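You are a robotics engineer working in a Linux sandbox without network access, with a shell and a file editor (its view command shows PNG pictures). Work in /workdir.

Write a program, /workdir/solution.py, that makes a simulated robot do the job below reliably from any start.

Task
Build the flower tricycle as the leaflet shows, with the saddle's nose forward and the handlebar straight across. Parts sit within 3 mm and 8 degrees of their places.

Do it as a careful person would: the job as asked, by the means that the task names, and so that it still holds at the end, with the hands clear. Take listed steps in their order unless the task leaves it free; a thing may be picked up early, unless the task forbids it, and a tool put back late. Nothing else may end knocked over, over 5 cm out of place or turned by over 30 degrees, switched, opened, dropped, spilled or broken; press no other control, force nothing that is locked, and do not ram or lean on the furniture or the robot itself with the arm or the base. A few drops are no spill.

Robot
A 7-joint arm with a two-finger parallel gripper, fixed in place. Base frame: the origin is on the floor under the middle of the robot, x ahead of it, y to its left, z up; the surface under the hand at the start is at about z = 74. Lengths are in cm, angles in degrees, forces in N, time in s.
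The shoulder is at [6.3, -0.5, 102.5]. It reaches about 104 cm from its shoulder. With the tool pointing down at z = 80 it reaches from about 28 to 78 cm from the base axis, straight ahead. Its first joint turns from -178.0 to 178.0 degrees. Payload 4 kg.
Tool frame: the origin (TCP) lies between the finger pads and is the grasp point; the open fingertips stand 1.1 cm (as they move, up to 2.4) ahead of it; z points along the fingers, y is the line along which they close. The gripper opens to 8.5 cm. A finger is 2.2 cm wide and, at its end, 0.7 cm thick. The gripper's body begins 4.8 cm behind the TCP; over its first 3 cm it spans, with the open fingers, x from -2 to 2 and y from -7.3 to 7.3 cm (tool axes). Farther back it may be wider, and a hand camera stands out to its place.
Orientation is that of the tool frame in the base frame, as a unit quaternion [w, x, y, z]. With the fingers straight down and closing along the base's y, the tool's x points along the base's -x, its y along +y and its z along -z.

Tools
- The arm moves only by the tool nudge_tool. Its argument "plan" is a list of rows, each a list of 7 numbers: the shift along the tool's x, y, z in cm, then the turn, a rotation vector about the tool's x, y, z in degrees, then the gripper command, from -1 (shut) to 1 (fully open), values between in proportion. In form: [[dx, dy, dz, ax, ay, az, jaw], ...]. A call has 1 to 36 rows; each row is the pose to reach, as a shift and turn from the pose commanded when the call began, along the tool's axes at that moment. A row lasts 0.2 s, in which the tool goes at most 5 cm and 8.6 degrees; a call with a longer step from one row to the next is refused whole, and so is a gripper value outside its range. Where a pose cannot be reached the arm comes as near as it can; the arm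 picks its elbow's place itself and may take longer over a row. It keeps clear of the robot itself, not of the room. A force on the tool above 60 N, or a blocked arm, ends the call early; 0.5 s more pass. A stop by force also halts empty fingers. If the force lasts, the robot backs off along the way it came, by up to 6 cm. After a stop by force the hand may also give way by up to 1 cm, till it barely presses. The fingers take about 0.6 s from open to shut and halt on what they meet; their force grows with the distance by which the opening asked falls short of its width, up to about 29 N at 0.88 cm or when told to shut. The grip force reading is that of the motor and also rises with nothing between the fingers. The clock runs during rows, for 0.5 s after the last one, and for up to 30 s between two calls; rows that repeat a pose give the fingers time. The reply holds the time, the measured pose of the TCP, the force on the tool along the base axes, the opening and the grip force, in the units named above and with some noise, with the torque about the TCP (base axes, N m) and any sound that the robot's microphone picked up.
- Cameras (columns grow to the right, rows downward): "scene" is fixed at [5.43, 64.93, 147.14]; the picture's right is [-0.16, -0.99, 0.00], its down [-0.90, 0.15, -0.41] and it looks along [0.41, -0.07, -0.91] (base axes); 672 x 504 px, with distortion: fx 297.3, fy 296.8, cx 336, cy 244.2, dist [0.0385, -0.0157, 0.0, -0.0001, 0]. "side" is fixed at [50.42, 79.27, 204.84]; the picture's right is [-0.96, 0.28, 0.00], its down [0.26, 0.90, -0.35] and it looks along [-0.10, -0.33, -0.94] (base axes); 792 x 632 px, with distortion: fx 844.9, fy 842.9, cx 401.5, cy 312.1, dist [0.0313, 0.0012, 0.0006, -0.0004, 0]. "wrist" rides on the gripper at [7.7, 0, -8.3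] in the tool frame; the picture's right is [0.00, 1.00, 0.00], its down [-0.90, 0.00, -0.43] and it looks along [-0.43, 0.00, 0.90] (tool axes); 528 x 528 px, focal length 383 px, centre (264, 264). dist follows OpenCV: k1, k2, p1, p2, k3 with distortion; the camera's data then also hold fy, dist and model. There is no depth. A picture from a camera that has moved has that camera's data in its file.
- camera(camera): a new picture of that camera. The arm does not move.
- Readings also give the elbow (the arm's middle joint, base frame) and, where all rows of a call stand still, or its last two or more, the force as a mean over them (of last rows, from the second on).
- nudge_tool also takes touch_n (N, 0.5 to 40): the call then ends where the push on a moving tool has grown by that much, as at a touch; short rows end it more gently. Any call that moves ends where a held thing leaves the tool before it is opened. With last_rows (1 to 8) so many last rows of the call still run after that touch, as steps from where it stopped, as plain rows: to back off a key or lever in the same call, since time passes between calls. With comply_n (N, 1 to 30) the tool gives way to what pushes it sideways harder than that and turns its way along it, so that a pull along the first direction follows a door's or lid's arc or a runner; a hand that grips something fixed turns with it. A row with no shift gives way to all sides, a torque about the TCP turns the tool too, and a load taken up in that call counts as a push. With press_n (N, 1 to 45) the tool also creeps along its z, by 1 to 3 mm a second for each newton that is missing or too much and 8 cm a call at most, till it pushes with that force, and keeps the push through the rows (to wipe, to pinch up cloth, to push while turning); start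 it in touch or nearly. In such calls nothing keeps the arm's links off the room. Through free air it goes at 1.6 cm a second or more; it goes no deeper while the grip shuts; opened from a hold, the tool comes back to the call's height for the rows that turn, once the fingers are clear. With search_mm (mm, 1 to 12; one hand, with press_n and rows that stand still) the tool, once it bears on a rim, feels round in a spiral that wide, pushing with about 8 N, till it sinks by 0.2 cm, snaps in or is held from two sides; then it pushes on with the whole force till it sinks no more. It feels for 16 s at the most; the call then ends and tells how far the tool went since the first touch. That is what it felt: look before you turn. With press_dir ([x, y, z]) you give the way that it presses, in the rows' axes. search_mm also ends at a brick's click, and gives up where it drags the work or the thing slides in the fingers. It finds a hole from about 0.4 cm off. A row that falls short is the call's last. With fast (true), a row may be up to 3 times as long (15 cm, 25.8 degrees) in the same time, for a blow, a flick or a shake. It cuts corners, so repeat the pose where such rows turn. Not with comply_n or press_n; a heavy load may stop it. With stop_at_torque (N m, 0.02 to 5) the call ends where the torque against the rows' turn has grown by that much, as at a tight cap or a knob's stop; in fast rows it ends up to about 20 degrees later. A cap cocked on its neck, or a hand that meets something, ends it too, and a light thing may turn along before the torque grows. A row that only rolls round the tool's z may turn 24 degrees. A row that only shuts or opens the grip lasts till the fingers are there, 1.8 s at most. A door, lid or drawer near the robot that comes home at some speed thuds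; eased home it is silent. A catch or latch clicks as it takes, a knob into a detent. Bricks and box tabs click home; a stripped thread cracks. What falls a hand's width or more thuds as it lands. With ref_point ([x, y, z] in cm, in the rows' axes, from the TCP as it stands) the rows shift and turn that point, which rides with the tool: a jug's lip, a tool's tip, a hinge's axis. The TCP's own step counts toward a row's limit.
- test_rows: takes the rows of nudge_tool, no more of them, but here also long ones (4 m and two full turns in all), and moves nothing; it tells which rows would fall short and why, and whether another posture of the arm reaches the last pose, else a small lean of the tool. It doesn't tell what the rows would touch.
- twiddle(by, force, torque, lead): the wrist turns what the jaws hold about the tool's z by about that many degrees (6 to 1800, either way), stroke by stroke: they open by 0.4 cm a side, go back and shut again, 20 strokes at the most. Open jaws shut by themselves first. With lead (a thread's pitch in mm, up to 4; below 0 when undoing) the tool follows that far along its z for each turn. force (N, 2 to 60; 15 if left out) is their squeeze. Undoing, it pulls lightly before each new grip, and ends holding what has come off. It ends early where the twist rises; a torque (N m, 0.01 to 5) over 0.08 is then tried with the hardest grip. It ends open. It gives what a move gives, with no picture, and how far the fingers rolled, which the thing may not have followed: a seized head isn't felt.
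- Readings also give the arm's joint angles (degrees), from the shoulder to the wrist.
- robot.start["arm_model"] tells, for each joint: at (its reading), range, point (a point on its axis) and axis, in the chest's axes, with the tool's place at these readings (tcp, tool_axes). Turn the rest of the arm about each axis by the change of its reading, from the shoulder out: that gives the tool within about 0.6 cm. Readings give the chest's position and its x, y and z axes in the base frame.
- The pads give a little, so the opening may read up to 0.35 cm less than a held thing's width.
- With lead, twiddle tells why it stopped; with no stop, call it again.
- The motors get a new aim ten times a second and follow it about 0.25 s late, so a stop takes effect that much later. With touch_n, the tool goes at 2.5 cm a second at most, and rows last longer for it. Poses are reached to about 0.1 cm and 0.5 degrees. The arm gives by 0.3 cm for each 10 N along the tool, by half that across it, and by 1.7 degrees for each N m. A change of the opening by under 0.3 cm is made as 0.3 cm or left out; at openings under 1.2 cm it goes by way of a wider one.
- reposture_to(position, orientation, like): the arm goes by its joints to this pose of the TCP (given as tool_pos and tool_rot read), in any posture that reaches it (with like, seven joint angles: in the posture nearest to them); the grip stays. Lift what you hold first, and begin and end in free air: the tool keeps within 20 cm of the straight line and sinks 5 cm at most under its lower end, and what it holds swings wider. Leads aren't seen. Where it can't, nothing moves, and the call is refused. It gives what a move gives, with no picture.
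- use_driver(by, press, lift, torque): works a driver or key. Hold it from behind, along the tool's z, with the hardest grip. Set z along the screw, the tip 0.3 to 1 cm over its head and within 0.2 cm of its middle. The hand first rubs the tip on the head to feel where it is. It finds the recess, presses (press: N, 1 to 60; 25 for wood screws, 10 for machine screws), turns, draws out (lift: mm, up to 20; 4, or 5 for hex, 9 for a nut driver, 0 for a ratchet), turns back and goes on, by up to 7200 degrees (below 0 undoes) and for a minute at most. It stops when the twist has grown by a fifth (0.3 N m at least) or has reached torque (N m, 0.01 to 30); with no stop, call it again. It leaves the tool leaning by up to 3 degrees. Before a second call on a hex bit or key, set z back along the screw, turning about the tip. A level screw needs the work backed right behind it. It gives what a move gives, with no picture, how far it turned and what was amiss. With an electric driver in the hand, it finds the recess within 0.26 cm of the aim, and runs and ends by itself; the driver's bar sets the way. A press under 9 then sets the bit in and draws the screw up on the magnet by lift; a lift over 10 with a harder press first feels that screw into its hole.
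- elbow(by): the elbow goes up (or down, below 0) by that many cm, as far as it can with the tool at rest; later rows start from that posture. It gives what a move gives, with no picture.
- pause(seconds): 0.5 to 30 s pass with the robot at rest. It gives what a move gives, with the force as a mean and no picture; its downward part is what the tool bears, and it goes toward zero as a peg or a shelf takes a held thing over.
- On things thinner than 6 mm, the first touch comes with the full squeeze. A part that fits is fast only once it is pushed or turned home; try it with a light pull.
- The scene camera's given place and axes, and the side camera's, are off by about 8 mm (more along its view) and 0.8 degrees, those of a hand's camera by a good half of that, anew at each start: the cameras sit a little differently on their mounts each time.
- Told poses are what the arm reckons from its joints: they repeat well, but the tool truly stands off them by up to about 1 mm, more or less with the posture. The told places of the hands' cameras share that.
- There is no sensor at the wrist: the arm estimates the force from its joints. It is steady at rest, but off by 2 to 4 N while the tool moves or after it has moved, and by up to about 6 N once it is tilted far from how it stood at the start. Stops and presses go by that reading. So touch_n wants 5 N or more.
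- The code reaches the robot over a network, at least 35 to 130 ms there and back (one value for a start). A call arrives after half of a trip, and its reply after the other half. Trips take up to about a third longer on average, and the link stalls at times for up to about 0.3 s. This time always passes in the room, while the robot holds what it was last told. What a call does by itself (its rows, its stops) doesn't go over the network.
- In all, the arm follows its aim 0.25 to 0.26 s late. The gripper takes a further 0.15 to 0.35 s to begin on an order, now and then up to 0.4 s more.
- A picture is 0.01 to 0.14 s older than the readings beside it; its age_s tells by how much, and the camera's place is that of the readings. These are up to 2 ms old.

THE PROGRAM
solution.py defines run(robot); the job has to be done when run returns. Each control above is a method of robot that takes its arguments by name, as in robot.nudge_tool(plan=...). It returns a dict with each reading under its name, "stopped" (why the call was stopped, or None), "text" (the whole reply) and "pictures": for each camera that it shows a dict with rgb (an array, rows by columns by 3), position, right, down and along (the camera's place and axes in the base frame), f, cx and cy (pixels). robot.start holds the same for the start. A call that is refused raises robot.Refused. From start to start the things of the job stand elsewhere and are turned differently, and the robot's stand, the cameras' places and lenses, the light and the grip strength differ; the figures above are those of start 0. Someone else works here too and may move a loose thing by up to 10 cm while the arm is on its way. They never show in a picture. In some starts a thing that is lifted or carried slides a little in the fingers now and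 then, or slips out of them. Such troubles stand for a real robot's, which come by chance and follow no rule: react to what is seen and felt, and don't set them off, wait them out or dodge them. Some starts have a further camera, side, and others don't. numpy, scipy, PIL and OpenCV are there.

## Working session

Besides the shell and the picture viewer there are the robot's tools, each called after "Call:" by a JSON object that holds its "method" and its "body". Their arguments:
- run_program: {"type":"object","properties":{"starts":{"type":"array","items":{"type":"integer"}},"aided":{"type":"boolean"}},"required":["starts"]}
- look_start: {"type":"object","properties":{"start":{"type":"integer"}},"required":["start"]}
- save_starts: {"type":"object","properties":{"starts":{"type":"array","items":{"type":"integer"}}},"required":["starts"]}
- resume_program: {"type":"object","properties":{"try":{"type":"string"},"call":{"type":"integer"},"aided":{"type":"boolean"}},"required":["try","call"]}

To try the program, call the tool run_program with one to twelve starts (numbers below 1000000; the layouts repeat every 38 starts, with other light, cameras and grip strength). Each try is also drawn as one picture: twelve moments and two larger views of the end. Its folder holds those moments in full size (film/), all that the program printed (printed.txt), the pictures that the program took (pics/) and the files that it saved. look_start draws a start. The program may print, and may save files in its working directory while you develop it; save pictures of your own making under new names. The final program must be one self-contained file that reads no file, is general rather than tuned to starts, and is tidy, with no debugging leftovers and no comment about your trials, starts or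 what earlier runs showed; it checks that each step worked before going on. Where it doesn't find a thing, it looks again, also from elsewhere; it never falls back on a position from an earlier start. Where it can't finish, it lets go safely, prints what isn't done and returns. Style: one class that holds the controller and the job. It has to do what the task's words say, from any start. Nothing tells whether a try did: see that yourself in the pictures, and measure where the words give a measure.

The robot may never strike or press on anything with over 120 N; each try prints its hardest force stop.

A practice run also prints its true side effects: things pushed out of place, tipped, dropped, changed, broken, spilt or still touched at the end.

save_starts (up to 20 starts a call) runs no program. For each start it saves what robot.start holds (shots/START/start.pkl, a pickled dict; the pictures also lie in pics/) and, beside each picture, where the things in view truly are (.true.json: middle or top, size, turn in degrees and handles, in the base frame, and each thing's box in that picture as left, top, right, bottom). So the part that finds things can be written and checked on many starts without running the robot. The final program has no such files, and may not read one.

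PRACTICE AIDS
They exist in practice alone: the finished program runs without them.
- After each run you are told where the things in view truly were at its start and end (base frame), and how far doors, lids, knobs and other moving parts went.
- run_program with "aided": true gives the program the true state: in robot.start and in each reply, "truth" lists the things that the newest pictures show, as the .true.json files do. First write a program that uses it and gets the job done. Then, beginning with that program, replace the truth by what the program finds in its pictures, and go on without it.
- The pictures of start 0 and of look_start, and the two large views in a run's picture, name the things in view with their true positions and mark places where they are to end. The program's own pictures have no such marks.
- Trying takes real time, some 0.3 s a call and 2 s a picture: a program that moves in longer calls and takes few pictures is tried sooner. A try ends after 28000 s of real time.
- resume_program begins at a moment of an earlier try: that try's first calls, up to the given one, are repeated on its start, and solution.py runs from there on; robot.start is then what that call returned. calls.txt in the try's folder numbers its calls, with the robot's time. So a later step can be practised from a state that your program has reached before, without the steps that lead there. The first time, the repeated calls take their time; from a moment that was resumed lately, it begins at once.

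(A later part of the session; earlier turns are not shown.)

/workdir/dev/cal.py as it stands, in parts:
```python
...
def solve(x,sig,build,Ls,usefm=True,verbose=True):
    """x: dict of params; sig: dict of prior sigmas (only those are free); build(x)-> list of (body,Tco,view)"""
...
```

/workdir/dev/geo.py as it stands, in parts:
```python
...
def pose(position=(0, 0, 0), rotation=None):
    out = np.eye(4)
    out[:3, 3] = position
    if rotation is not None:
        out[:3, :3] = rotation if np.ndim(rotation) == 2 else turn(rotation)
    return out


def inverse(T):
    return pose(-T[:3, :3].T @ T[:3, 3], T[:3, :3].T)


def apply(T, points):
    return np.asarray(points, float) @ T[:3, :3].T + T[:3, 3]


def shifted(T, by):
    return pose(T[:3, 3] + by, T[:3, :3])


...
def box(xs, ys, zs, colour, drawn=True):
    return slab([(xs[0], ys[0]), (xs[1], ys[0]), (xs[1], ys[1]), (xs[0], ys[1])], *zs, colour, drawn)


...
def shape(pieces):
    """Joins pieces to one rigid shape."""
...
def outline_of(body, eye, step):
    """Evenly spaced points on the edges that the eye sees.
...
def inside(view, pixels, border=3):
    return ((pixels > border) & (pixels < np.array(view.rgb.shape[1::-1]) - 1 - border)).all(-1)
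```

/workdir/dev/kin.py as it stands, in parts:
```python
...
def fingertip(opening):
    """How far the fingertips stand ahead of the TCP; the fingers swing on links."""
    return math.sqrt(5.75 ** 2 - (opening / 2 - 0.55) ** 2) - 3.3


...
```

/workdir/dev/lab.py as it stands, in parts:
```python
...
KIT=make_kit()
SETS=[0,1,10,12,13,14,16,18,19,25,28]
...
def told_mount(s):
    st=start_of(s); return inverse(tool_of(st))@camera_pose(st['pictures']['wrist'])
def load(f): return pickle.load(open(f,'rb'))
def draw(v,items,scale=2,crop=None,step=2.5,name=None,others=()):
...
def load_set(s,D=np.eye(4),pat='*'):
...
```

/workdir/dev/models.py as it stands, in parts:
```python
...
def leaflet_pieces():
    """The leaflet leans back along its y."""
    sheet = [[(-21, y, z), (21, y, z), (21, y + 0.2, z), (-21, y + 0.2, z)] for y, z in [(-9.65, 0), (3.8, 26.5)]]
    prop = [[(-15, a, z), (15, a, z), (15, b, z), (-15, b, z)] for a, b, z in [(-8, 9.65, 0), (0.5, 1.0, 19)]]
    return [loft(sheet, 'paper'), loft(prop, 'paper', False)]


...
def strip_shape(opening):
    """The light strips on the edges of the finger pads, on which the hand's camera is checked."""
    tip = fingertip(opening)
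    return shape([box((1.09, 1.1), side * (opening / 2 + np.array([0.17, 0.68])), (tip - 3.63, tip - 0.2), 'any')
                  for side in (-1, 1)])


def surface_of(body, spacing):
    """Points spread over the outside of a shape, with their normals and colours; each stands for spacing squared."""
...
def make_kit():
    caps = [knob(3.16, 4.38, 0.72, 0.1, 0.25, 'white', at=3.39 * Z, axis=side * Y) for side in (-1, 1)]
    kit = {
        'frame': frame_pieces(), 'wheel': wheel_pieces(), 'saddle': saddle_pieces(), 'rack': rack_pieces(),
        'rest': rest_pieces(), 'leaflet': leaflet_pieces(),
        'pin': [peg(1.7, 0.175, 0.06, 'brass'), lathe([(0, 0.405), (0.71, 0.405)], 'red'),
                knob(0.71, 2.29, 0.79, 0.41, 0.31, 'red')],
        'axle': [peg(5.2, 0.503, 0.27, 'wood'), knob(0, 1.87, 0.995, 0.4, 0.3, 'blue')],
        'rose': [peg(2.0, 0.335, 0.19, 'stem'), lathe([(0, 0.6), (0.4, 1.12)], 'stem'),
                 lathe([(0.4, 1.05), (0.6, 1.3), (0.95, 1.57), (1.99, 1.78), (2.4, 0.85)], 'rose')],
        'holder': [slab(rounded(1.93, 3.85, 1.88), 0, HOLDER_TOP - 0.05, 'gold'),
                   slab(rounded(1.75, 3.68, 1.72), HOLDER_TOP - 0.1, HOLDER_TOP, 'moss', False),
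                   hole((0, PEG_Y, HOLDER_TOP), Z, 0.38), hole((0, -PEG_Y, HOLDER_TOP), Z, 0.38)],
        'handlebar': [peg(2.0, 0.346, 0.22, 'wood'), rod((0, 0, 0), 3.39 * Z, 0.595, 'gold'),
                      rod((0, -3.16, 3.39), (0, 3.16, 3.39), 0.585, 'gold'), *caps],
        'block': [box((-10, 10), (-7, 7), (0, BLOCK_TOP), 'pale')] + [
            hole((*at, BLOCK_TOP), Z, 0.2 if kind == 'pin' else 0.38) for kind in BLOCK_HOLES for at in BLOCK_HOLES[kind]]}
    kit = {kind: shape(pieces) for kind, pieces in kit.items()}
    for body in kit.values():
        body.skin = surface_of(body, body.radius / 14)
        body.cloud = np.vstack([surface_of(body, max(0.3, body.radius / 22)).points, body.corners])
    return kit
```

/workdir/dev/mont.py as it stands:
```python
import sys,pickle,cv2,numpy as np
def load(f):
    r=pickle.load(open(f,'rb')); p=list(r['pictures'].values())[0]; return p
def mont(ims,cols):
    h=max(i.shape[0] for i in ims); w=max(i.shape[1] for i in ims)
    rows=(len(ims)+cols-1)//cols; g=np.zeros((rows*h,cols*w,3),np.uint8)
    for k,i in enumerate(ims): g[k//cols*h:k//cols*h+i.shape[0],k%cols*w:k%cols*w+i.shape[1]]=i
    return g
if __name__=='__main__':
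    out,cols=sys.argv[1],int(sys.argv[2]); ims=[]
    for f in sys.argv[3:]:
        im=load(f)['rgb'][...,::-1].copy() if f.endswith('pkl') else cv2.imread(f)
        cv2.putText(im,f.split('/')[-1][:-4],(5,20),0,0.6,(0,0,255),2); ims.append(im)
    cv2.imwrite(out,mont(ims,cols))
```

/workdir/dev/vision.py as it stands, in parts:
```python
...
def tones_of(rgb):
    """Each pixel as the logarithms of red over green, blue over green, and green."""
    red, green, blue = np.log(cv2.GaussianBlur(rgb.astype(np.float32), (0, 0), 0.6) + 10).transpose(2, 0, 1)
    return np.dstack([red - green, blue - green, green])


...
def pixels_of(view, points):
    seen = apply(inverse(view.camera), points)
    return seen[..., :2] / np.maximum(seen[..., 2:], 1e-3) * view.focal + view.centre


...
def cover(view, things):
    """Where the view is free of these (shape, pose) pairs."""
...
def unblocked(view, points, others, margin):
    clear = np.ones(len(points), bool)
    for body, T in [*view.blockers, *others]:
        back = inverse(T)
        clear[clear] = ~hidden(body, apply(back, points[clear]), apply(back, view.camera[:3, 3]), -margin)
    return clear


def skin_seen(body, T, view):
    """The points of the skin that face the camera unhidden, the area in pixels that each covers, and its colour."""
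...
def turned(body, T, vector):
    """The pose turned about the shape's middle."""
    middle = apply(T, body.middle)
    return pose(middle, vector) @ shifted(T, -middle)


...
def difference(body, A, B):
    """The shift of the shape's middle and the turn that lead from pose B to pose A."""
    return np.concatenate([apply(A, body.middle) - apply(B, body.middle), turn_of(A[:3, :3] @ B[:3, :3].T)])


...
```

View /workdir/pics/a.png

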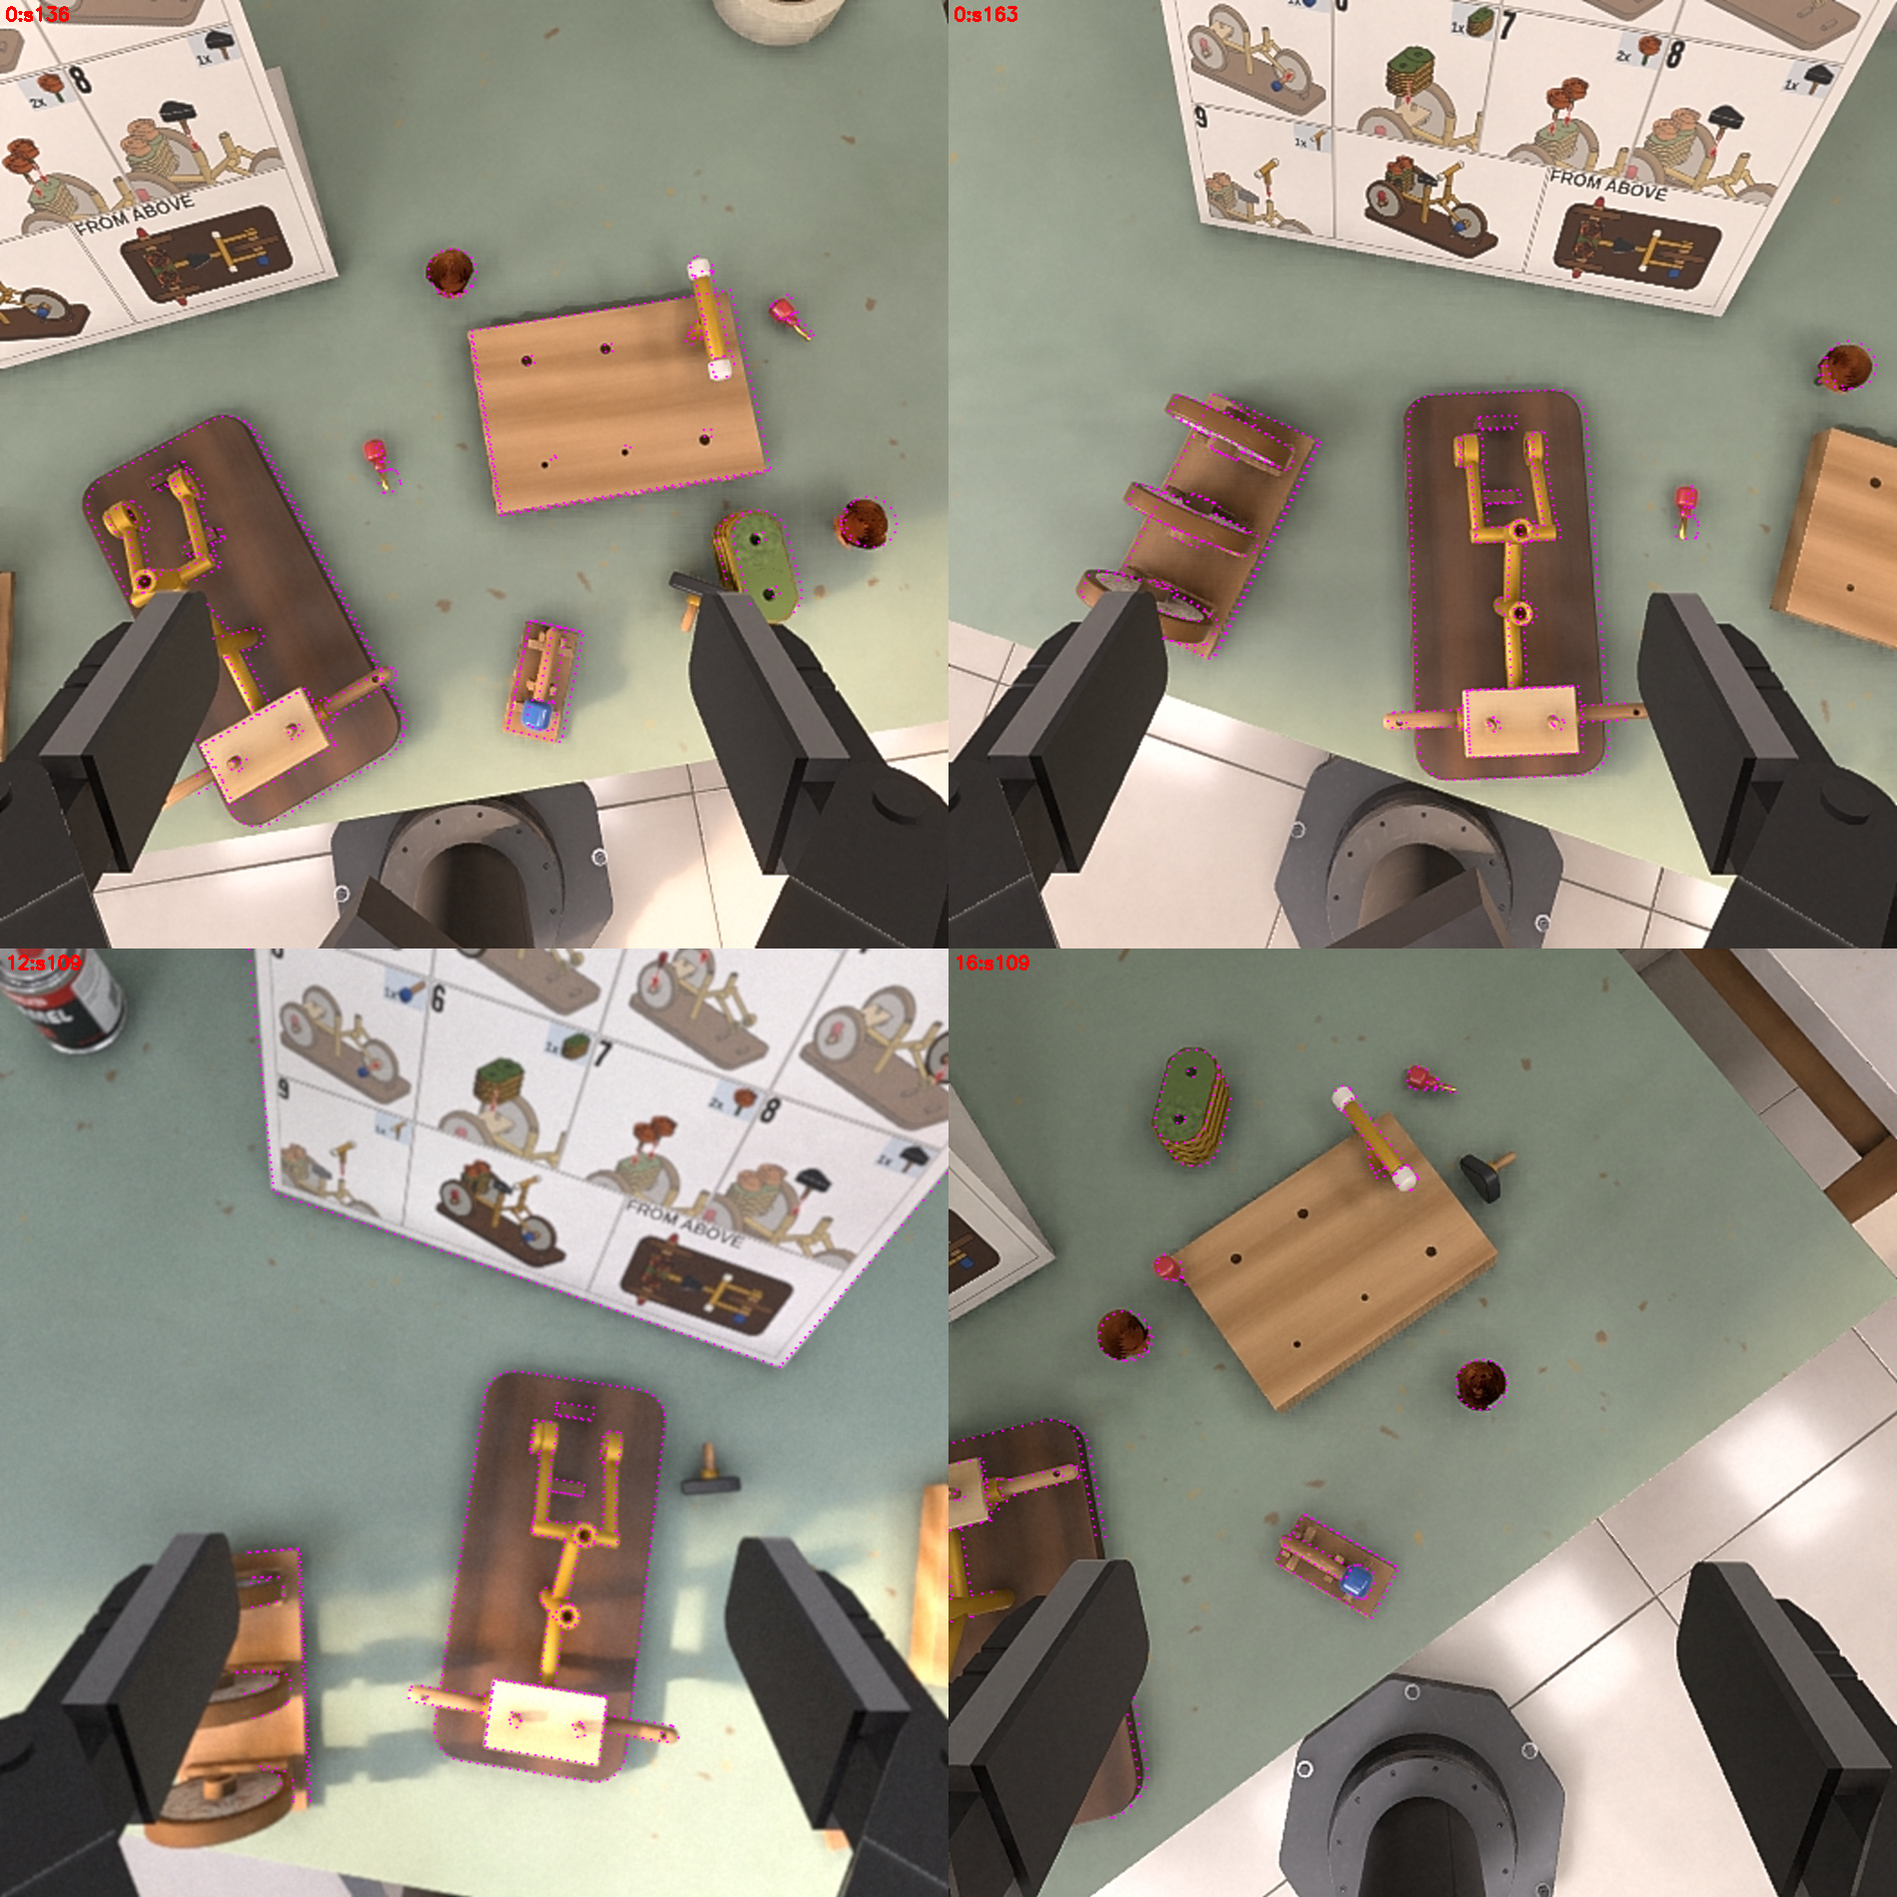

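```bash
cd /workdir && sed -i "s/'block': \[box((-10, 10), (-7, 7), (0, BLOCK_TOP), 'pale')\]/'block': [box((-10, 10), (-7, 7), (0, BLOCK_TOP), 'wood')]/; s/return \[loft(sheet, 'paper'), loft(prop, 'paper', False)\]/return [loft(sheet, 'print'), loft(prop, 'white', False)]/" dev/models.py && cat > dev/label.py <<'E'
exec(open('/workdir/dev/lab.py').read())
colour_maps=lambda rgb,t:{}
DD=load('/workdir/data/DV.pkl'); S={}
def add(c,t,s): S.setdefault(c,[]).append((s,t))
for s in SETS:
    for v in load_set(s,DD[s]):
        tones=tones_of(v.rgb)-v.tone; items=[(k,T) for k,T in v.truth if T is not None]; fitted=[]
        for k,T in items:
            b=KIT[k]; opts=[T]+([turned(b,T,Z*180)] if k=='pin' else [])
            f=max([fit(b,A,[v],[.3,.3,.02,.3,.3,1.5],[4,3,2],[(KIT[k2],T2) for k2,T2 in items if T2 is not T]) for A in opts],key=lambda f:f.agreement)
            fitted.append((k,f.pose,f.agreement))
        for k,T,a in fitted:
            if a<0.3: continue
            b=KIT[k]; b2=SimpleNamespace(**vars(b))
            if not hasattr(b,'fine'): b.fine=surface_of(b,b.radius/40)
            b2.skin=b.fine; P,A,C=skin_seen(b2,T,v); others=[(KIT[k2],T2) for k2,T2,_ in fitted if T2 is not T]
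            px=pixels_of(v,P); ok=inside(v,px); ok[ok]=unblocked(v,P[ok],others,0.3)
            _,_,E,_=outline_of(b,apply(inverse(T),v.camera[:3,3]),0.7/v.focal); m=np.full((528,528),255,np.uint8); e=pixels_of(v,apply(T,E)); e=e[inside(v,e,0)].round().astype(int); m[e[:,1],e[:,0]]=0
            dist=cv2.distanceTransform(m,cv2.DIST_L2,3); px=px[ok].round().astype(int); C=C[ok]; A=A[ok]
            ok=(dist[px[:,1],px[:,0]]>1.5)&(np.random.rand(len(A))<A/max(A.max(initial=0),1e-6))
            for c in set(C): add((k,str(c)),tones[px[ok&(C==c),1],px[ok&(C==c),0]],s)
        for t in v.raw:
            c=pixels_of(v,np.array(t['centre'])); yy,xx=np.mgrid[:528,:528]; r=v.focal/np.linalg.norm(v.camera[:3,3]-t['centre'])
            near=(np.hypot(xx-c[0],yy-c[1])<2.8*r)&(v.free>0)
            if 'saddle' in t['name']: add(('saddle','black'),tones[cv2.erode(np.uint8(near&(tones[...,2]<-0.55)&(abs(tones[...,0])<0.25)&(tones[...,1]>-0.15)),np.ones((3,3)))>0],s)
            if 'rose' in t['name'] and t['tilt']>30:
                add(('rose','out'),tones[cv2.erode(np.uint8(near&(tones[...,0]>0.45)&(tones[...,1]<-0.45)),np.ones((3,3)))>0],s)
                add(('rose','stem2'),tones[near&(tones[...,0]<-0.15)&(tones[...,1]<-0.2)],s)
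        g=-(tones[...,0]+tones[...,1])/2; free=cover(v,[(KIT[k],T) for k,T,_ in fitted]+v.blockers)
        m=cv2.erode(np.uint8((abs(g)<0.035)&(abs(tones[...,0]-tones[...,1])<0.35)&(tones[...,2]>-0.8))*free,np.ones((5,5)))>0
        add(('table','table'),tones[m][::200],s)
pickle.dump(S,open('/workdir/data/colours.pkl','wb'))
import matplotlib; matplotlib.use('Agg')
E
sed -i '$d' dev/label.py; cat >> dev/label.py <<'E'
im=np.full((800,1500,3),255,np.uint8); rng=np.random.default_rng(1)
for k in sorted(S):
    t=np.concatenate([a for _,a in S[k]])
    if len(t)<10: continue
    print(k,len(t),np.median(t,0),np.percentile(t,84,0)/2-np.percentile(t,16,0)/2)
E
time python3 dev/label.py
```

```text
('axle', 'blue') 4714 [-0.229  0.534 -0.296] [0.093 0.074 0.217]
('axle', 'wood') 7886 [ 0.352 -0.227 -0.155] [0.029 0.056 0.203]
('block', 'wood') 23827 [ 0.326 -0.223 -0.023] [0.035 0.039 0.133]
('frame', 'gold') 4019 [ 0.353 -0.828 -0.113] [0.033 0.097 0.251]
('frame', 'pale') 4768 [ 0.229 -0.152  0.218] [0.081 0.044 0.137]
('frame', 'walnut') 42788 [ 0.322 -0.075 -0.635] [0.04  0.047 0.169]
('frame', 'wood') 992 [ 0.34  -0.217 -0.09 ] [0.031 0.042 0.218]
('handlebar', 'gold') 5357 [ 0.346 -0.827 -0.085] [0.027 0.068 0.139]
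('handlebar', 'white') 1888 [0.119 0.059 0.327] [0.033 0.023 0.073]
('handlebar', 'wood') 31 [ 0.349 -0.252 -0.393] [0.006 0.023 0.181]
('holder', 'gold') 8822 [ 0.329 -0.753 -0.439] [0.037 0.118 0.222]
('holder', 'moss') 37094 [-0.063 -0.356 -0.251] [0.021 0.025 0.093]
('leaflet', 'print') 5689 [0.114 0.062 0.123] [0.063 0.059 0.385]
('pin', 'brass') 557 [ 0.244 -0.451 -0.106] [0.07  0.211 0.226]
('pin', 'red') 29930 [ 0.95   0.135 -0.692] [0.153 0.031 0.227]
('rack', 'wood') 27882 [ 0.352 -0.227 -0.476] [0.036 0.051 0.269]
('rest', 'wood') 23155 [ 0.337 -0.172 -0.314] [0.041 0.066 0.237]
('rose', 'out') 2181 [ 0.687 -0.583 -0.704] [0.085 0.06  0.485]
('rose', 'rose') 71293 [ 0.745 -0.462 -1.311] [0.113 0.137 0.398]
('rose', 'stem') 767 [-0.2   -0.536 -0.106] [0.054 0.112 0.413]
('rose', 'stem2') 506 [-0.192 -0.469 -0.285] [0.028 0.134 0.304]
('saddle', 'black') 12684 [ 0.07   0.107 -0.795] [0.029 0.059 0.188]
('table', 'table') 49299 [ 0.001 -0.     0.036] [0.013 0.016 0.142]
('wheel', 'brown') 56572 [ 0.414 -0.329 -0.567] [0.027 0.05  0.196]
('wheel', 'paper') 24100 [ 0.136  0.035 -0.06 ] [0.043 0.054 0.326]
('wheel', 'wood') 5943 [ 0.328 -0.199 -0.475] [0.04  0.066 0.383]
real	0m16.462s
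user	0m32.306s
sys	0m0.255s
```

```bash
cd /workdir && cat > dev/train.py <<'E'
import pickle,numpy as np
S=pickle.load(open('/workdir/data/colours.pkl','rb')); rng=np.random.default_rng(0)
def get(*keys):
    out=[]
    for k in keys:
        by={}
        for s,t in S[k]: by.setdefault(s,[]).append(t)
        for t in by.values():
            t=np.concatenate(t)
            if len(t)>20: out.append(t[rng.integers(len(t),size=min(600,len(t)*3))])
    return np.concatenate(out)
def gauss(t,floor,keep=11):
    m=np.median(t,0); C=np.diag((np.percentile(t,84,0)/2-np.percentile(t,16,0)/2)**2+1e-4)*2
    for _ in range(4):
        d=np.einsum('ni,ij,nj->n',t-m,np.linalg.inv(C+np.diag(floor)**2),t-m); u=t[d<keep]; m=u.mean(0); C=np.cov(u.T)
    return m,C*1.2+np.diag(floor)**2
wood=get(('axle','wood'),('block','wood'),('rack','wood'),('rest','wood'),('frame','wood'),('wheel','wood')); rose=get(('rose','rose'),('rose','out'))
G=[('table',get(('table','table')),[.015,.018,.17]),('walnut',get(('frame','walnut')),[.02,.02,.12]),('gold',get(('frame','gold'),('handlebar','gold'),('holder','gold')),[.03,.07,.12]),
 ('brass',get(('pin','brass')),[.03,.05,.1]),('wood',wood[wood[:,2]<0.15],[.02,.02,.1]),('wood',wood[wood[:,2]>0.1],[.03,.03,.05]),('pale',get(('frame','pale')),[.02,.025,.12]),('brown',get(('wheel','brown')),[.02,.025,.12]),
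 ('white',get(('wheel','paper'),('handlebar','white')),[.02,.025,.1]),('black',get(('saddle','black')),[.025,.025,.12]),('red',get(('pin','red')),[.05,.04,.1]),('blue',get(('axle','blue')),[.04,.05,.1]),
 ('rose',rose[rose[:,2]<-1.0],[.04,.04,.1]),('rose',rose[rose[:,2]>-1.1],[.04,.04,.1]),('stem',get(('rose','stem'),('rose','stem2')),[.04,.05,.15]),('moss',get(('holder','moss')),[.025,.04,.2])]
L=[]
for n,t,f in G:
    m,C=gauss(t,np.array(f)); U=np.linalg.cholesky(np.linalg.inv(C)).T
    L.append(f"    ('{n}', ({', '.join('%.3f'%x for x in m)}), ({', '.join('%.1f'%x for x in U[np.triu_indices(3)])})),"); print(n,m.round(2),np.sqrt(np.diag(C)).round(2),round(-np.log(np.prod(np.diag(U))),1))
open('/workdir/dev/palette.py','w').write('''

# ---------------------------------------------------------------- colours

# Each colour's mean tone, counted from the table's, and the triangular matrix that brings its spread to one.
PALETTE = [
'''+'\n'.join(L)+''']
ODD_COLOUR = 1.0
''')
E
python3 dev/train.py; sed -i "s/'paper'/'white'/" dev/models.py
cat > dev/t2.py <<'E'
exec(open('/workdir/dev/lab.py').read())
DD=load('/workdir/data/DV.pkl'); ims=[]
COL=dict(table=(90,120,90),walnut=(30,30,90),gold=(0,215,255),brass=(150,255,255),wood=(100,160,220),pale=(190,220,255),brown=(20,80,150),white=(255,255,255),black=(0,0,0),red=(0,0,255),blue=(255,0,0),rose=(255,0,255),stem=(0,255,0),moss=(0,140,0))
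for s,n in[(0,'s136'),(13,'s055'),(12,'s109'),(18,'s082'),(28,'s136'),(25,'s163')]:
    v=load_set(s,DD[s],n)[0]; M=np.stack([v.colours[k] for k in COL]); im=np.array(list(COL.values()),np.uint8)[M.argmax(0)]; im[M.max(0)<200]=(128,128,128)
    im[(v.colours['print']>0)&(np.add(*np.mgrid[:528,:528])%8==0)]=(255,200,0); im[v.free==0]//=3
    ims+=[v.rgb[...,::-1],im]
cv2.imwrite('/workdir/pics/a.png',cv2.resize(mont(ims,4),None,fx=.9,fy=.9,interpolation=cv2.INTER_AREA))
t=time.time(); colour_maps(v.rgb,v.tone); print(time.time()-t)
E
python3 dev/t2.py
```

```text
table [ 0.   -0.    0.02] [0.02 0.03 0.23] -8.9
walnut [ 0.32 -0.07 -0.63] [0.05 0.06 0.22] -7.9
gold [ 0.34 -0.81 -0.22] [0.05 0.13 0.31] -6.3
brass [ 0.24 -0.44 -0.07] [0.08 0.21 0.25] -6.0
wood [ 0.34 -0.21 -0.32] [0.05 0.07 0.33] -7.2
wood [ 0.29 -0.22  0.19] [0.09 0.08 0.1 ] -7.4
pale [ 0.2  -0.15  0.22] [0.08 0.06 0.19] -7.3
brown [ 0.41 -0.33 -0.57] [0.04 0.06 0.24] -7.7
white [0.14 0.04 0.09] [0.06 0.06 0.37] -7.4
black [ 0.07  0.08 -0.91] [0.05 0.06 0.25] -7.3
red [ 0.93  0.13 -0.65] [0.16 0.05 0.27] -6.3
blue [-0.22  0.52 -0.27] [0.1  0.09 0.24] -6.6
rose [ 0.77 -0.48 -1.46] [0.12 0.15 0.35] -5.5
rose [ 0.66 -0.53 -0.74] [0.1  0.12 0.34] -5.8
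stem [-0.2  -0.5  -0.34] [0.06 0.13 0.4 ] -6.0
moss [-0.06 -0.35 -0.25] [0.04 0.05 0.22] -7.8
0.03142237663269043
```

View /workdir/pics/a.png

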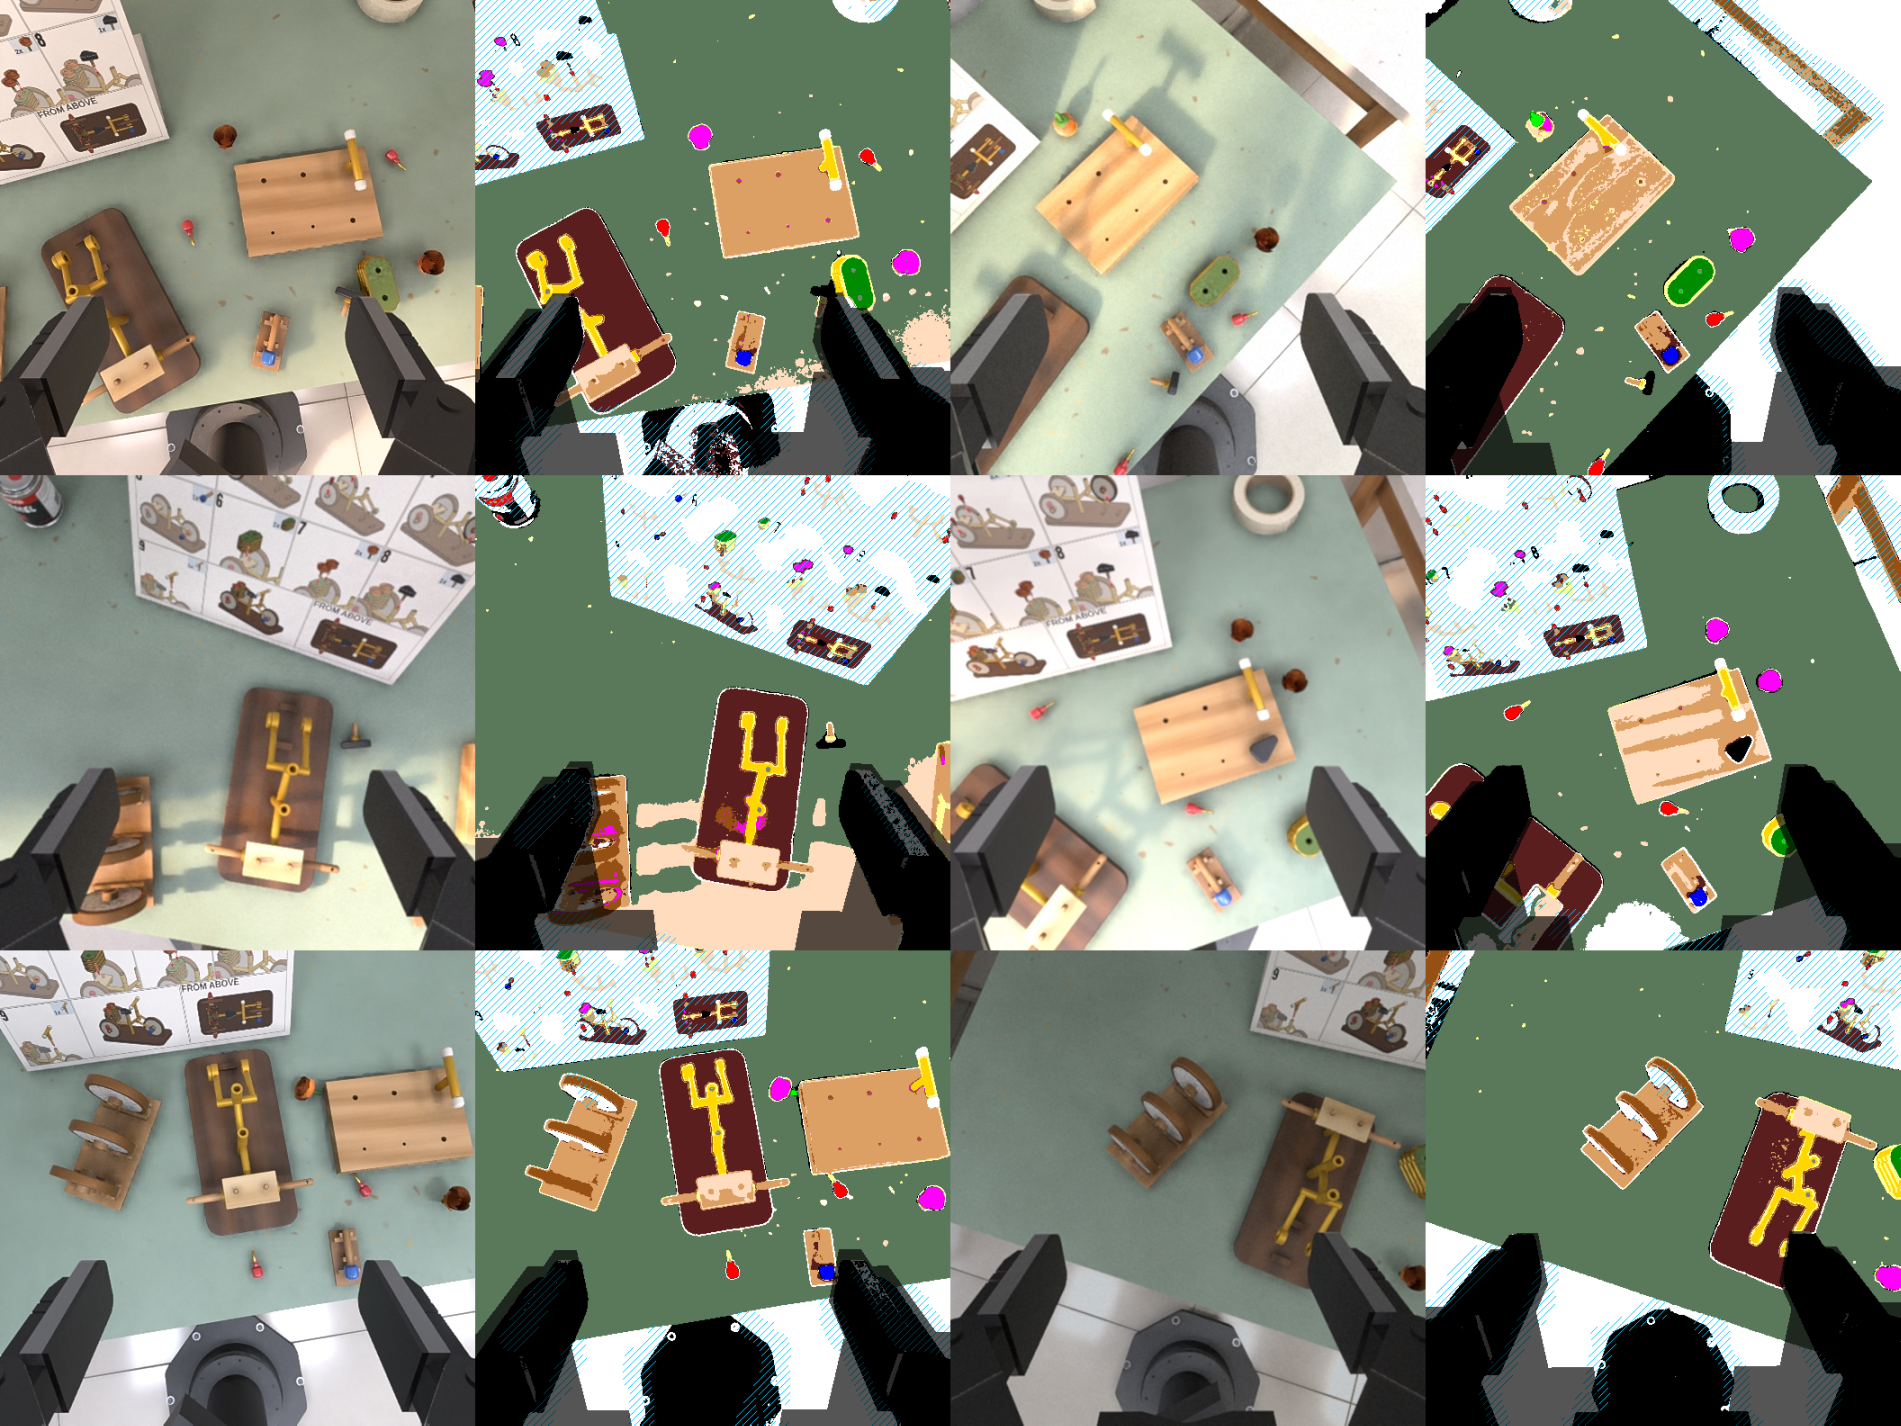

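```bash
cd /workdir && cat > dev/label2.py <<'E'
exec(open('/workdir/dev/lab.py').read())
DD=load('/workdir/data/DV.pkl'); S=load('/workdir/data/colours.pkl'); S[('table','sun')]=[]; S[('rose','sun')]=[]
for s in SETS:
    for v in load_set(s,DD[s]):
        t=tones_of(v.rgb)-v.tone; raw=t+v.tone; g=-(raw[...,0]+raw[...,1])/2
        m=cv2.erode(np.uint8((g>0.04)&(raw[...,0]<0.0)&(t[...,1]<-0.04)&(t[...,1]>-0.22)&(t[...,2]>0.15)),np.ones((7,7)))>0
        S[('table','sun')].append((s,t[m][::20]))
        for r in v.raw:
            if 'rose' in r['name']:
                c=pixels_of(v,np.array(r['centre'])); yy,xx=np.mgrid[:528,:528]; k=v.focal/np.linalg.norm(v.camera[:3,3]-r['centre'])
                if s==13 and r['tilt']: S[('rose','sun')].append((s,t[cv2.erode(np.uint8((np.hypot(xx-c[0],yy-c[1])<2.5*k)&(t[...,0]>0.25)&(t[...,2]>-0.4)),np.ones((2,2)))>0]))
for k in[('table','sun'),('rose','sun')]:
    t=np.concatenate([a for _,a in S[k]]); print(k,len(t),np.percentile(t,[5,50,95],axis=0))
pickle.dump(S,open('/workdir/data/colours.pkl','wb'))
E
python3 dev/label2.py; python3 - <<'E'
s=open('/workdir/dev/train.py').read()
s=s.replace("('walnut',get","('table',get(('table','sun')),[.02,.03,.1]),('walnut',get").replace("('stem',get","('rose',get(('rose','sun')),[.05,.05,.12]),('stem',get")
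open('/workdir/dev/train.py','w').write(s)
E
python3 dev/train.py | grep -E "table|rose"; ls data/e1 data/e2 data/e8 data/e9 | tr '\n' ' '
```

```text
('table', 'sun') 16270 [[ 0.042 -0.085  0.174]
 [ 0.066 -0.067  0.384]
 [ 0.076 -0.049  0.485]]
('rose', 'sun') 344 [[ 0.277 -0.578 -0.319]
 [ 0.363 -0.326 -0.068]
 [ 0.611 -0.244  0.034]]
table [ 0.   -0.    0.02] [0.02 0.03 0.23] -8.9
table [ 0.05 -0.06  0.28] [0.03 0.03 0.15] -9.0
rose [ 0.77 -0.48 -1.46] [0.12 0.15 0.35] -5.5
rose [ 0.66 -0.53 -0.74] [0.1  0.12 0.34] -5.8
rose [ 0.39 -0.36 -0.1 ] [0.13 0.13 0.18] -6.4
data/e1: f0.pkl f2.pkl f3.pkl f4.pkl g0a.pkl g0b.pkl g0c.pkl g1a.pkl g1b.pkl g1c.pkl g2a.pkl g2b.pkl g2c.pkl p0a.pkl p0b.pkl p0c.pkl p1b.pkl p2b.pkl p2c.pkl p3a.pkl p3b.pkl p3c.pkl p6b.pkl p6c.pkl  data/e2: axl0.pkl axl1.pkl axl2.pkl axl3.pkl f0.pkl f1.pkl f2.pkl f3.pkl grip0_-1.pkl grip0_0.pkl grip0_1.pkl grip1_1.pkl pin0.pkl pin3.pkl ros0.pkl ros1.pkl ros2.pkl rosd0.pkl rosd1.pkl sad1.pkl sad2.pkl whl0.pkl whl1.pkl whl2.pkl whl3.pkl  data/e8: f0.pkl f1.pkl f4.pkl hol0.pkl hol1.pkl hol2.pkl hol3.pkl ros0.pkl ros1.pkl sad0.pkl sad1.pkl sad3.pkl sad4.pkl sad5.pkl  data/e9: bar0.pkl bar1.pkl bar2.pkl f0.pkl f1.pkl f2.pkl f3.pkl f4.pkl hol3.pkl jaw-0.3.pkl jaw-0.6.pkl jaw-0.8.pkl jaw-1.pkl jaw0.5.pkl jaw0.pkl jaw1.pkl 
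```

```bash
cd /workdir && cat > dev/cal_strip.py <<'E'
exec(open('/workdir/dev/lab.py').read())
colour_maps=lambda rgb,t:{}
DD=load('/workdir/data/DV.pkl')
def strips(opening,g):
    tip=fingertip(opening)
    return shape([box((g[0]-0.01,g[0]),side*(opening/2+np.array(g[1:3])),(tip-g[3],tip-g[4]),'any') for side in(-1,1)])
g=[1.1,0.17,0.68,3.63,0.2]; ims=[]
for s in SETS:
    V=load_set(s,DD[s],'c*'); o=[]
    for v in V:
        v.blockers=[]; b=strips(v.opening,g); f=max([fit(b,v.tool@pose(d),[v],[.3,.3,.3,.02,.02,.02],[8,6,4,3,2],expected=v.tool) for d in[(0,0,0),(0,.15,0),(0,-.15,0),(.2,0,.2),(-.2,0,-.2)]],key=lambda f:f.agreement)
        o+=[*(inverse(v.tool)@f.pose)[:3,3],f.agreement]
        if s in(0,13) : ims.append(draw(v,[(b,f.pose)],2,step=4,name=v.name)[560:960,200:850])
    print(s,np.round(o,2),[v.opening for v in V])
cv2.imwrite('/workdir/pics/a.png',mont(ims,3))
E
python3 dev/cal_strip.py
```

```text
0 [ 0.12  0.16 -0.18  0.72  0.1   0.16 -0.09  0.73  0.12  0.17 -0.14  0.75] [6.43, 4.74, 3.01]
1 [ 0.15  0.06 -0.15  0.78  0.12  0.06 -0.13  0.78  0.07  0.06 -0.08  0.78] [6.4, 4.72, 3.04]
10 [-0.11  0.2  -0.11  0.78 -0.1   0.19 -0.13  0.79 -0.14  0.2  -0.08  0.79] [6.44, 4.72, 3.04]
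12 [-0.05 -0.11 -0.06  0.77 -0.04 -0.12 -0.08  0.77 -0.02 -0.12 -0.1   0.76] [6.44, 4.72, 3.0]
13 [ 0.    0.14 -0.12  0.74 -0.03  0.13 -0.08  0.74 -0.03  0.13 -0.1   0.76] [6.38, 4.71, 3.0]
14 [ 0.15  0.04 -0.14  0.76  0.15  0.04 -0.16  0.76  0.1   0.03 -0.1   0.75] [6.42, 4.71, 3.04]
16 [ 0.01  0.17 -0.14  0.77  0.02  0.17 -0.16  0.77  0.02  0.18 -0.16  0.78] [6.44, 4.72, 3.01]
18 [ 0.25  0.07 -0.19  0.73  0.23  0.08 -0.16  0.74  0.26  0.08 -0.19  0.74] [6.41, 4.72, 2.99]
19 [ 0.21 -0.03 -0.18  0.77  0.16 -0.03 -0.12  0.78  0.21 -0.03 -0.18  0.77] [6.39, 4.73, 2.99]
25 [ 0.25 -0.04 -0.2   0.73  0.24 -0.04 -0.18  0.75  0.24 -0.04 -0.18  0.75] [6.4, 4.71, 3.0]
28 [-0.19  0.08 -0.09  0.74 -0.16  0.09 -0.13  0.78 -0.2   0.09 -0.08  0.76] [6.45, 4.71, 3.03]
```

View /workdir/pics/a.png

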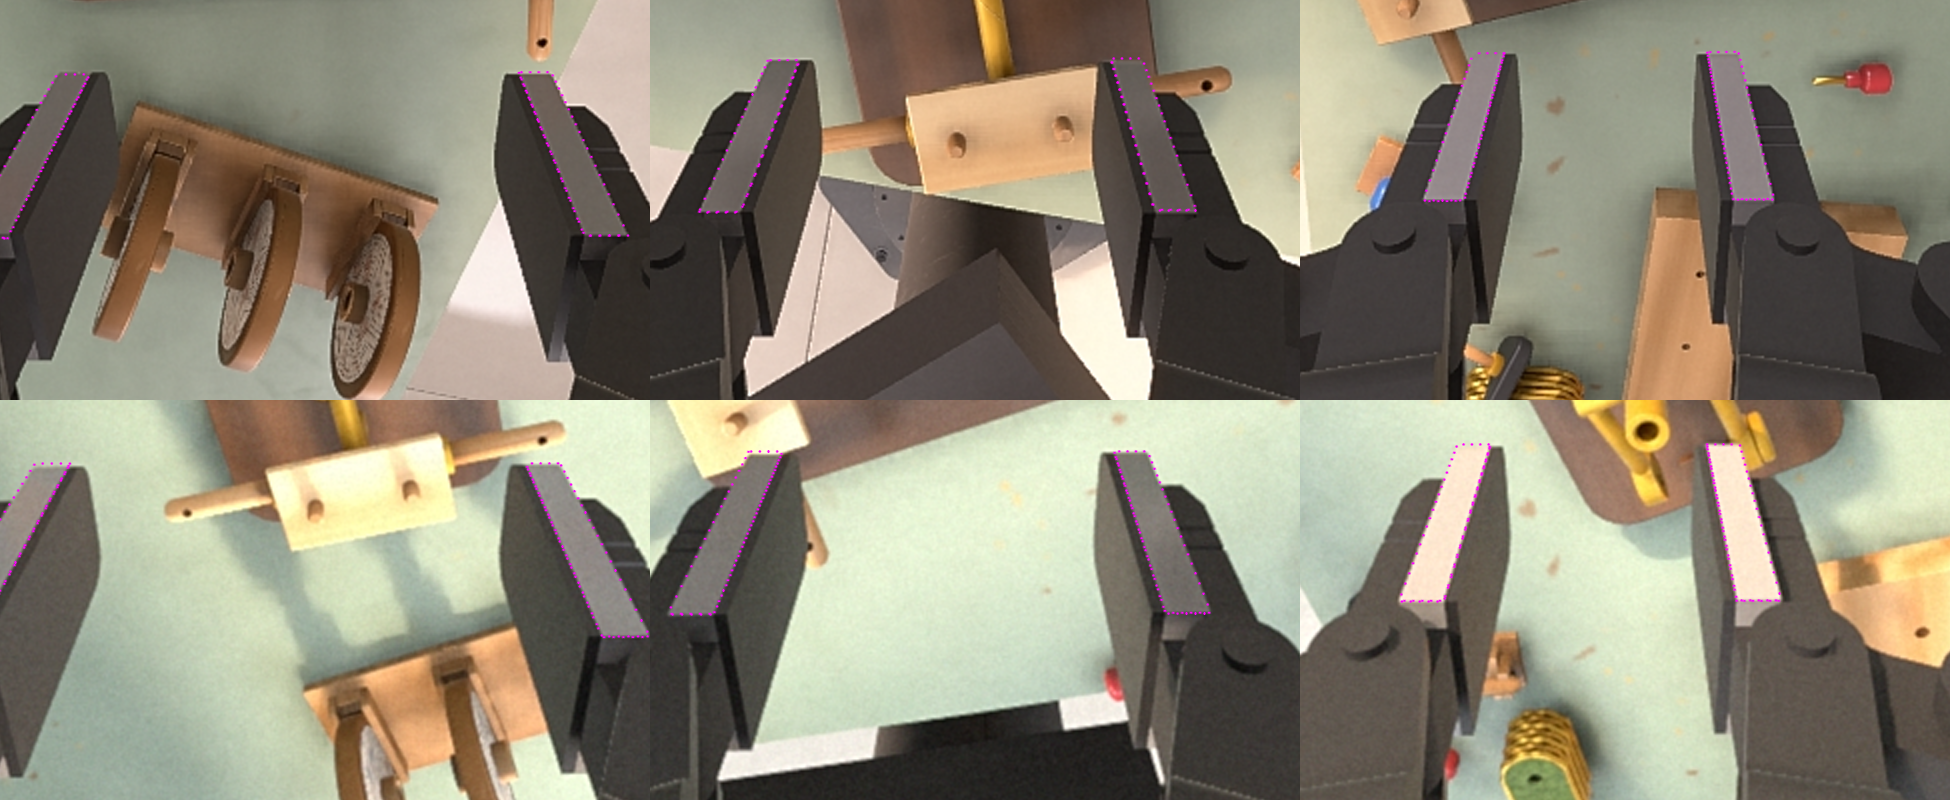

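```bash
cd /workdir && cat > dev/cal_strip2.py <<'E'
exec(open('/workdir/dev/lab.py').read())
DD=load('/workdir/data/DV.pkl'); out=[]; D2={}
for s in SETS:
    V=load_set(s,DD[s],'c*'); F=[T for k,T in V[0].truth if k=='frame'][0]; b=KIT['frame']; M=told_mount(s)
    Ms=[fit(b,F,[v],[1,1,1,1,1,1],[6,4,3,2,2]) for v in V]; Ms=[inverse(v.camera)@m.pose for v,m in zip(V,Ms)],Ms
    St=[]
    for v,j in zip(V,(0.5,0.1,-0.3)):
        v2=SimpleNamespace(**{**vars(v),'blockers':[]}); sb=strip_shape((j+1)*4.25+0.04)
        f=max([fit(sb,v.tool@pose(d),[v2],[.3,.3,.3,.05,.05,.05],[8,6,4,3,2],expected=v.tool) for d in[(0,0,0),(0,.15,0),(0,-.15,0),(.2,0,.2),(-.2,0,-.2)]],key=lambda f:f.agreement); St.append(apply(inverse(v.camera)@f.pose,[1.1,0,0]))
    def res(x):
        D=pose(x[:3],x[3:6]); G=shifted(turned(b,F,Z*x[9]),x[6:9]); o=[x[:6]/0.7,x[6:]/[1,1,0.01,1]]
        for v,m in zip(V,Ms[1]): o.append(np.linalg.solve(np.linalg.cholesky(m.covariance+np.diag([.02,.02,.02,.02,.02,.02])**2),difference(b,v.camera@inverse(v.told@D)@G,m.pose)))
        return np.concatenate(o)
    r=least_squares(res,np.zeros(10)); D=pose(r.x[:3],r.x[3:6]); e=apply(M@D,St)-[1.1,0,0]; out.append(e.mean(0)); D2[s]=D
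    print(s,np.round([m.agreement for m in Ms[1]],2),r.x.round(2),round(r.cost,1),e.mean(0).round(2),e.std(0).round(2))
print(np.mean(out,0),np.std(out,0)); pickle.dump(D2,open('/workdir/data/DV2.pkl','wb'))
E
python3 dev/cal_strip2.py
```

```text
0 [0.82 0.84 0.83] [ 0.45  0.04 -0.43 -0.24 -0.23  0.31 -0.14  0.15 -0.   -0.03] 2.3 [ 0.13  0.16 -0.17] [0.01 0.   0.03]
1 [0.83 0.85 0.85] [ 0.22 -0.1   0.22  0.16 -0.6  -0.03 -0.19 -0.03 -0.    0.26] 3.0 [ 0.12  0.06 -0.14] [0.01 0.   0.01]
10 [0.85 0.86 0.88] [-0.34  0.36 -0.    0.1   0.32 -0.34 -0.03  0.25  0.    0.77] 5.7 [-0.09  0.17 -0.13] [0.   0.   0.01]
12 [0.78 0.78 0.74] [-0.11  0.13  0.02 -0.59 -0.16 -0.33 -0.04 -0.08 -0.   -0.56] 3.6 [-0.02 -0.11 -0.09] [0.01 0.   0.01]
13 [0.83 0.83 0.87] [0.42 0.34 0.38 0.19 0.34 0.04 0.12 0.09 0.   0.19] 2.0 [-0.14  0.17 -0.08] [0.01 0.   0.  ]
14 [0.9  0.84 0.86] [ 0.22 -0.04  1.4  -0.41  0.09  0.28 -0.23 -0.01  0.   -0.58] 4.6 [ 0.14  0.04 -0.14] [0.01 0.   0.  ]
16 [0.86 0.89 0.83] [ 0.18  0.02  0.95  0.06 -0.04 -0.1   0.01  0.18  0.   -0.1 ] 2.5 [ 0.03  0.17 -0.16] [0.01 0.   0.01]
18 [0.82 0.84 0.77] [ 0.29  0.47  0.31  0.35 -0.01  0.38 -0.21  0.02  0.   -0.73] 4.4 [ 0.21  0.09 -0.16] [0.01 0.   0.02]
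19 [0.85 0.83 0.79] [-0.22 -0.15  0.06 -0.12 -0.18  0.22 -0.16 -0.05  0.    0.25] 1.7 [ 0.17 -0.03 -0.14] [0.01 0.   0.01]
25 [0.83 0.85 0.8 ] [ 0.05  0.54 -0.16 -0.29 -0.03  0.31 -0.18  0.04 -0.    0.52] 1.9 [ 0.22 -0.05 -0.17] [0.01 0.   0.02]
28 [0.85 0.85 0.84] [-0.02 -0.29  0.11 -0.12  0.32 -0.01  0.12  0.05  0.    0.11] 2.7 [-0.15  0.08 -0.12] [0.   0.   0.01]
[ 0.057  0.066 -0.137] [0.132 0.094 0.028]
```

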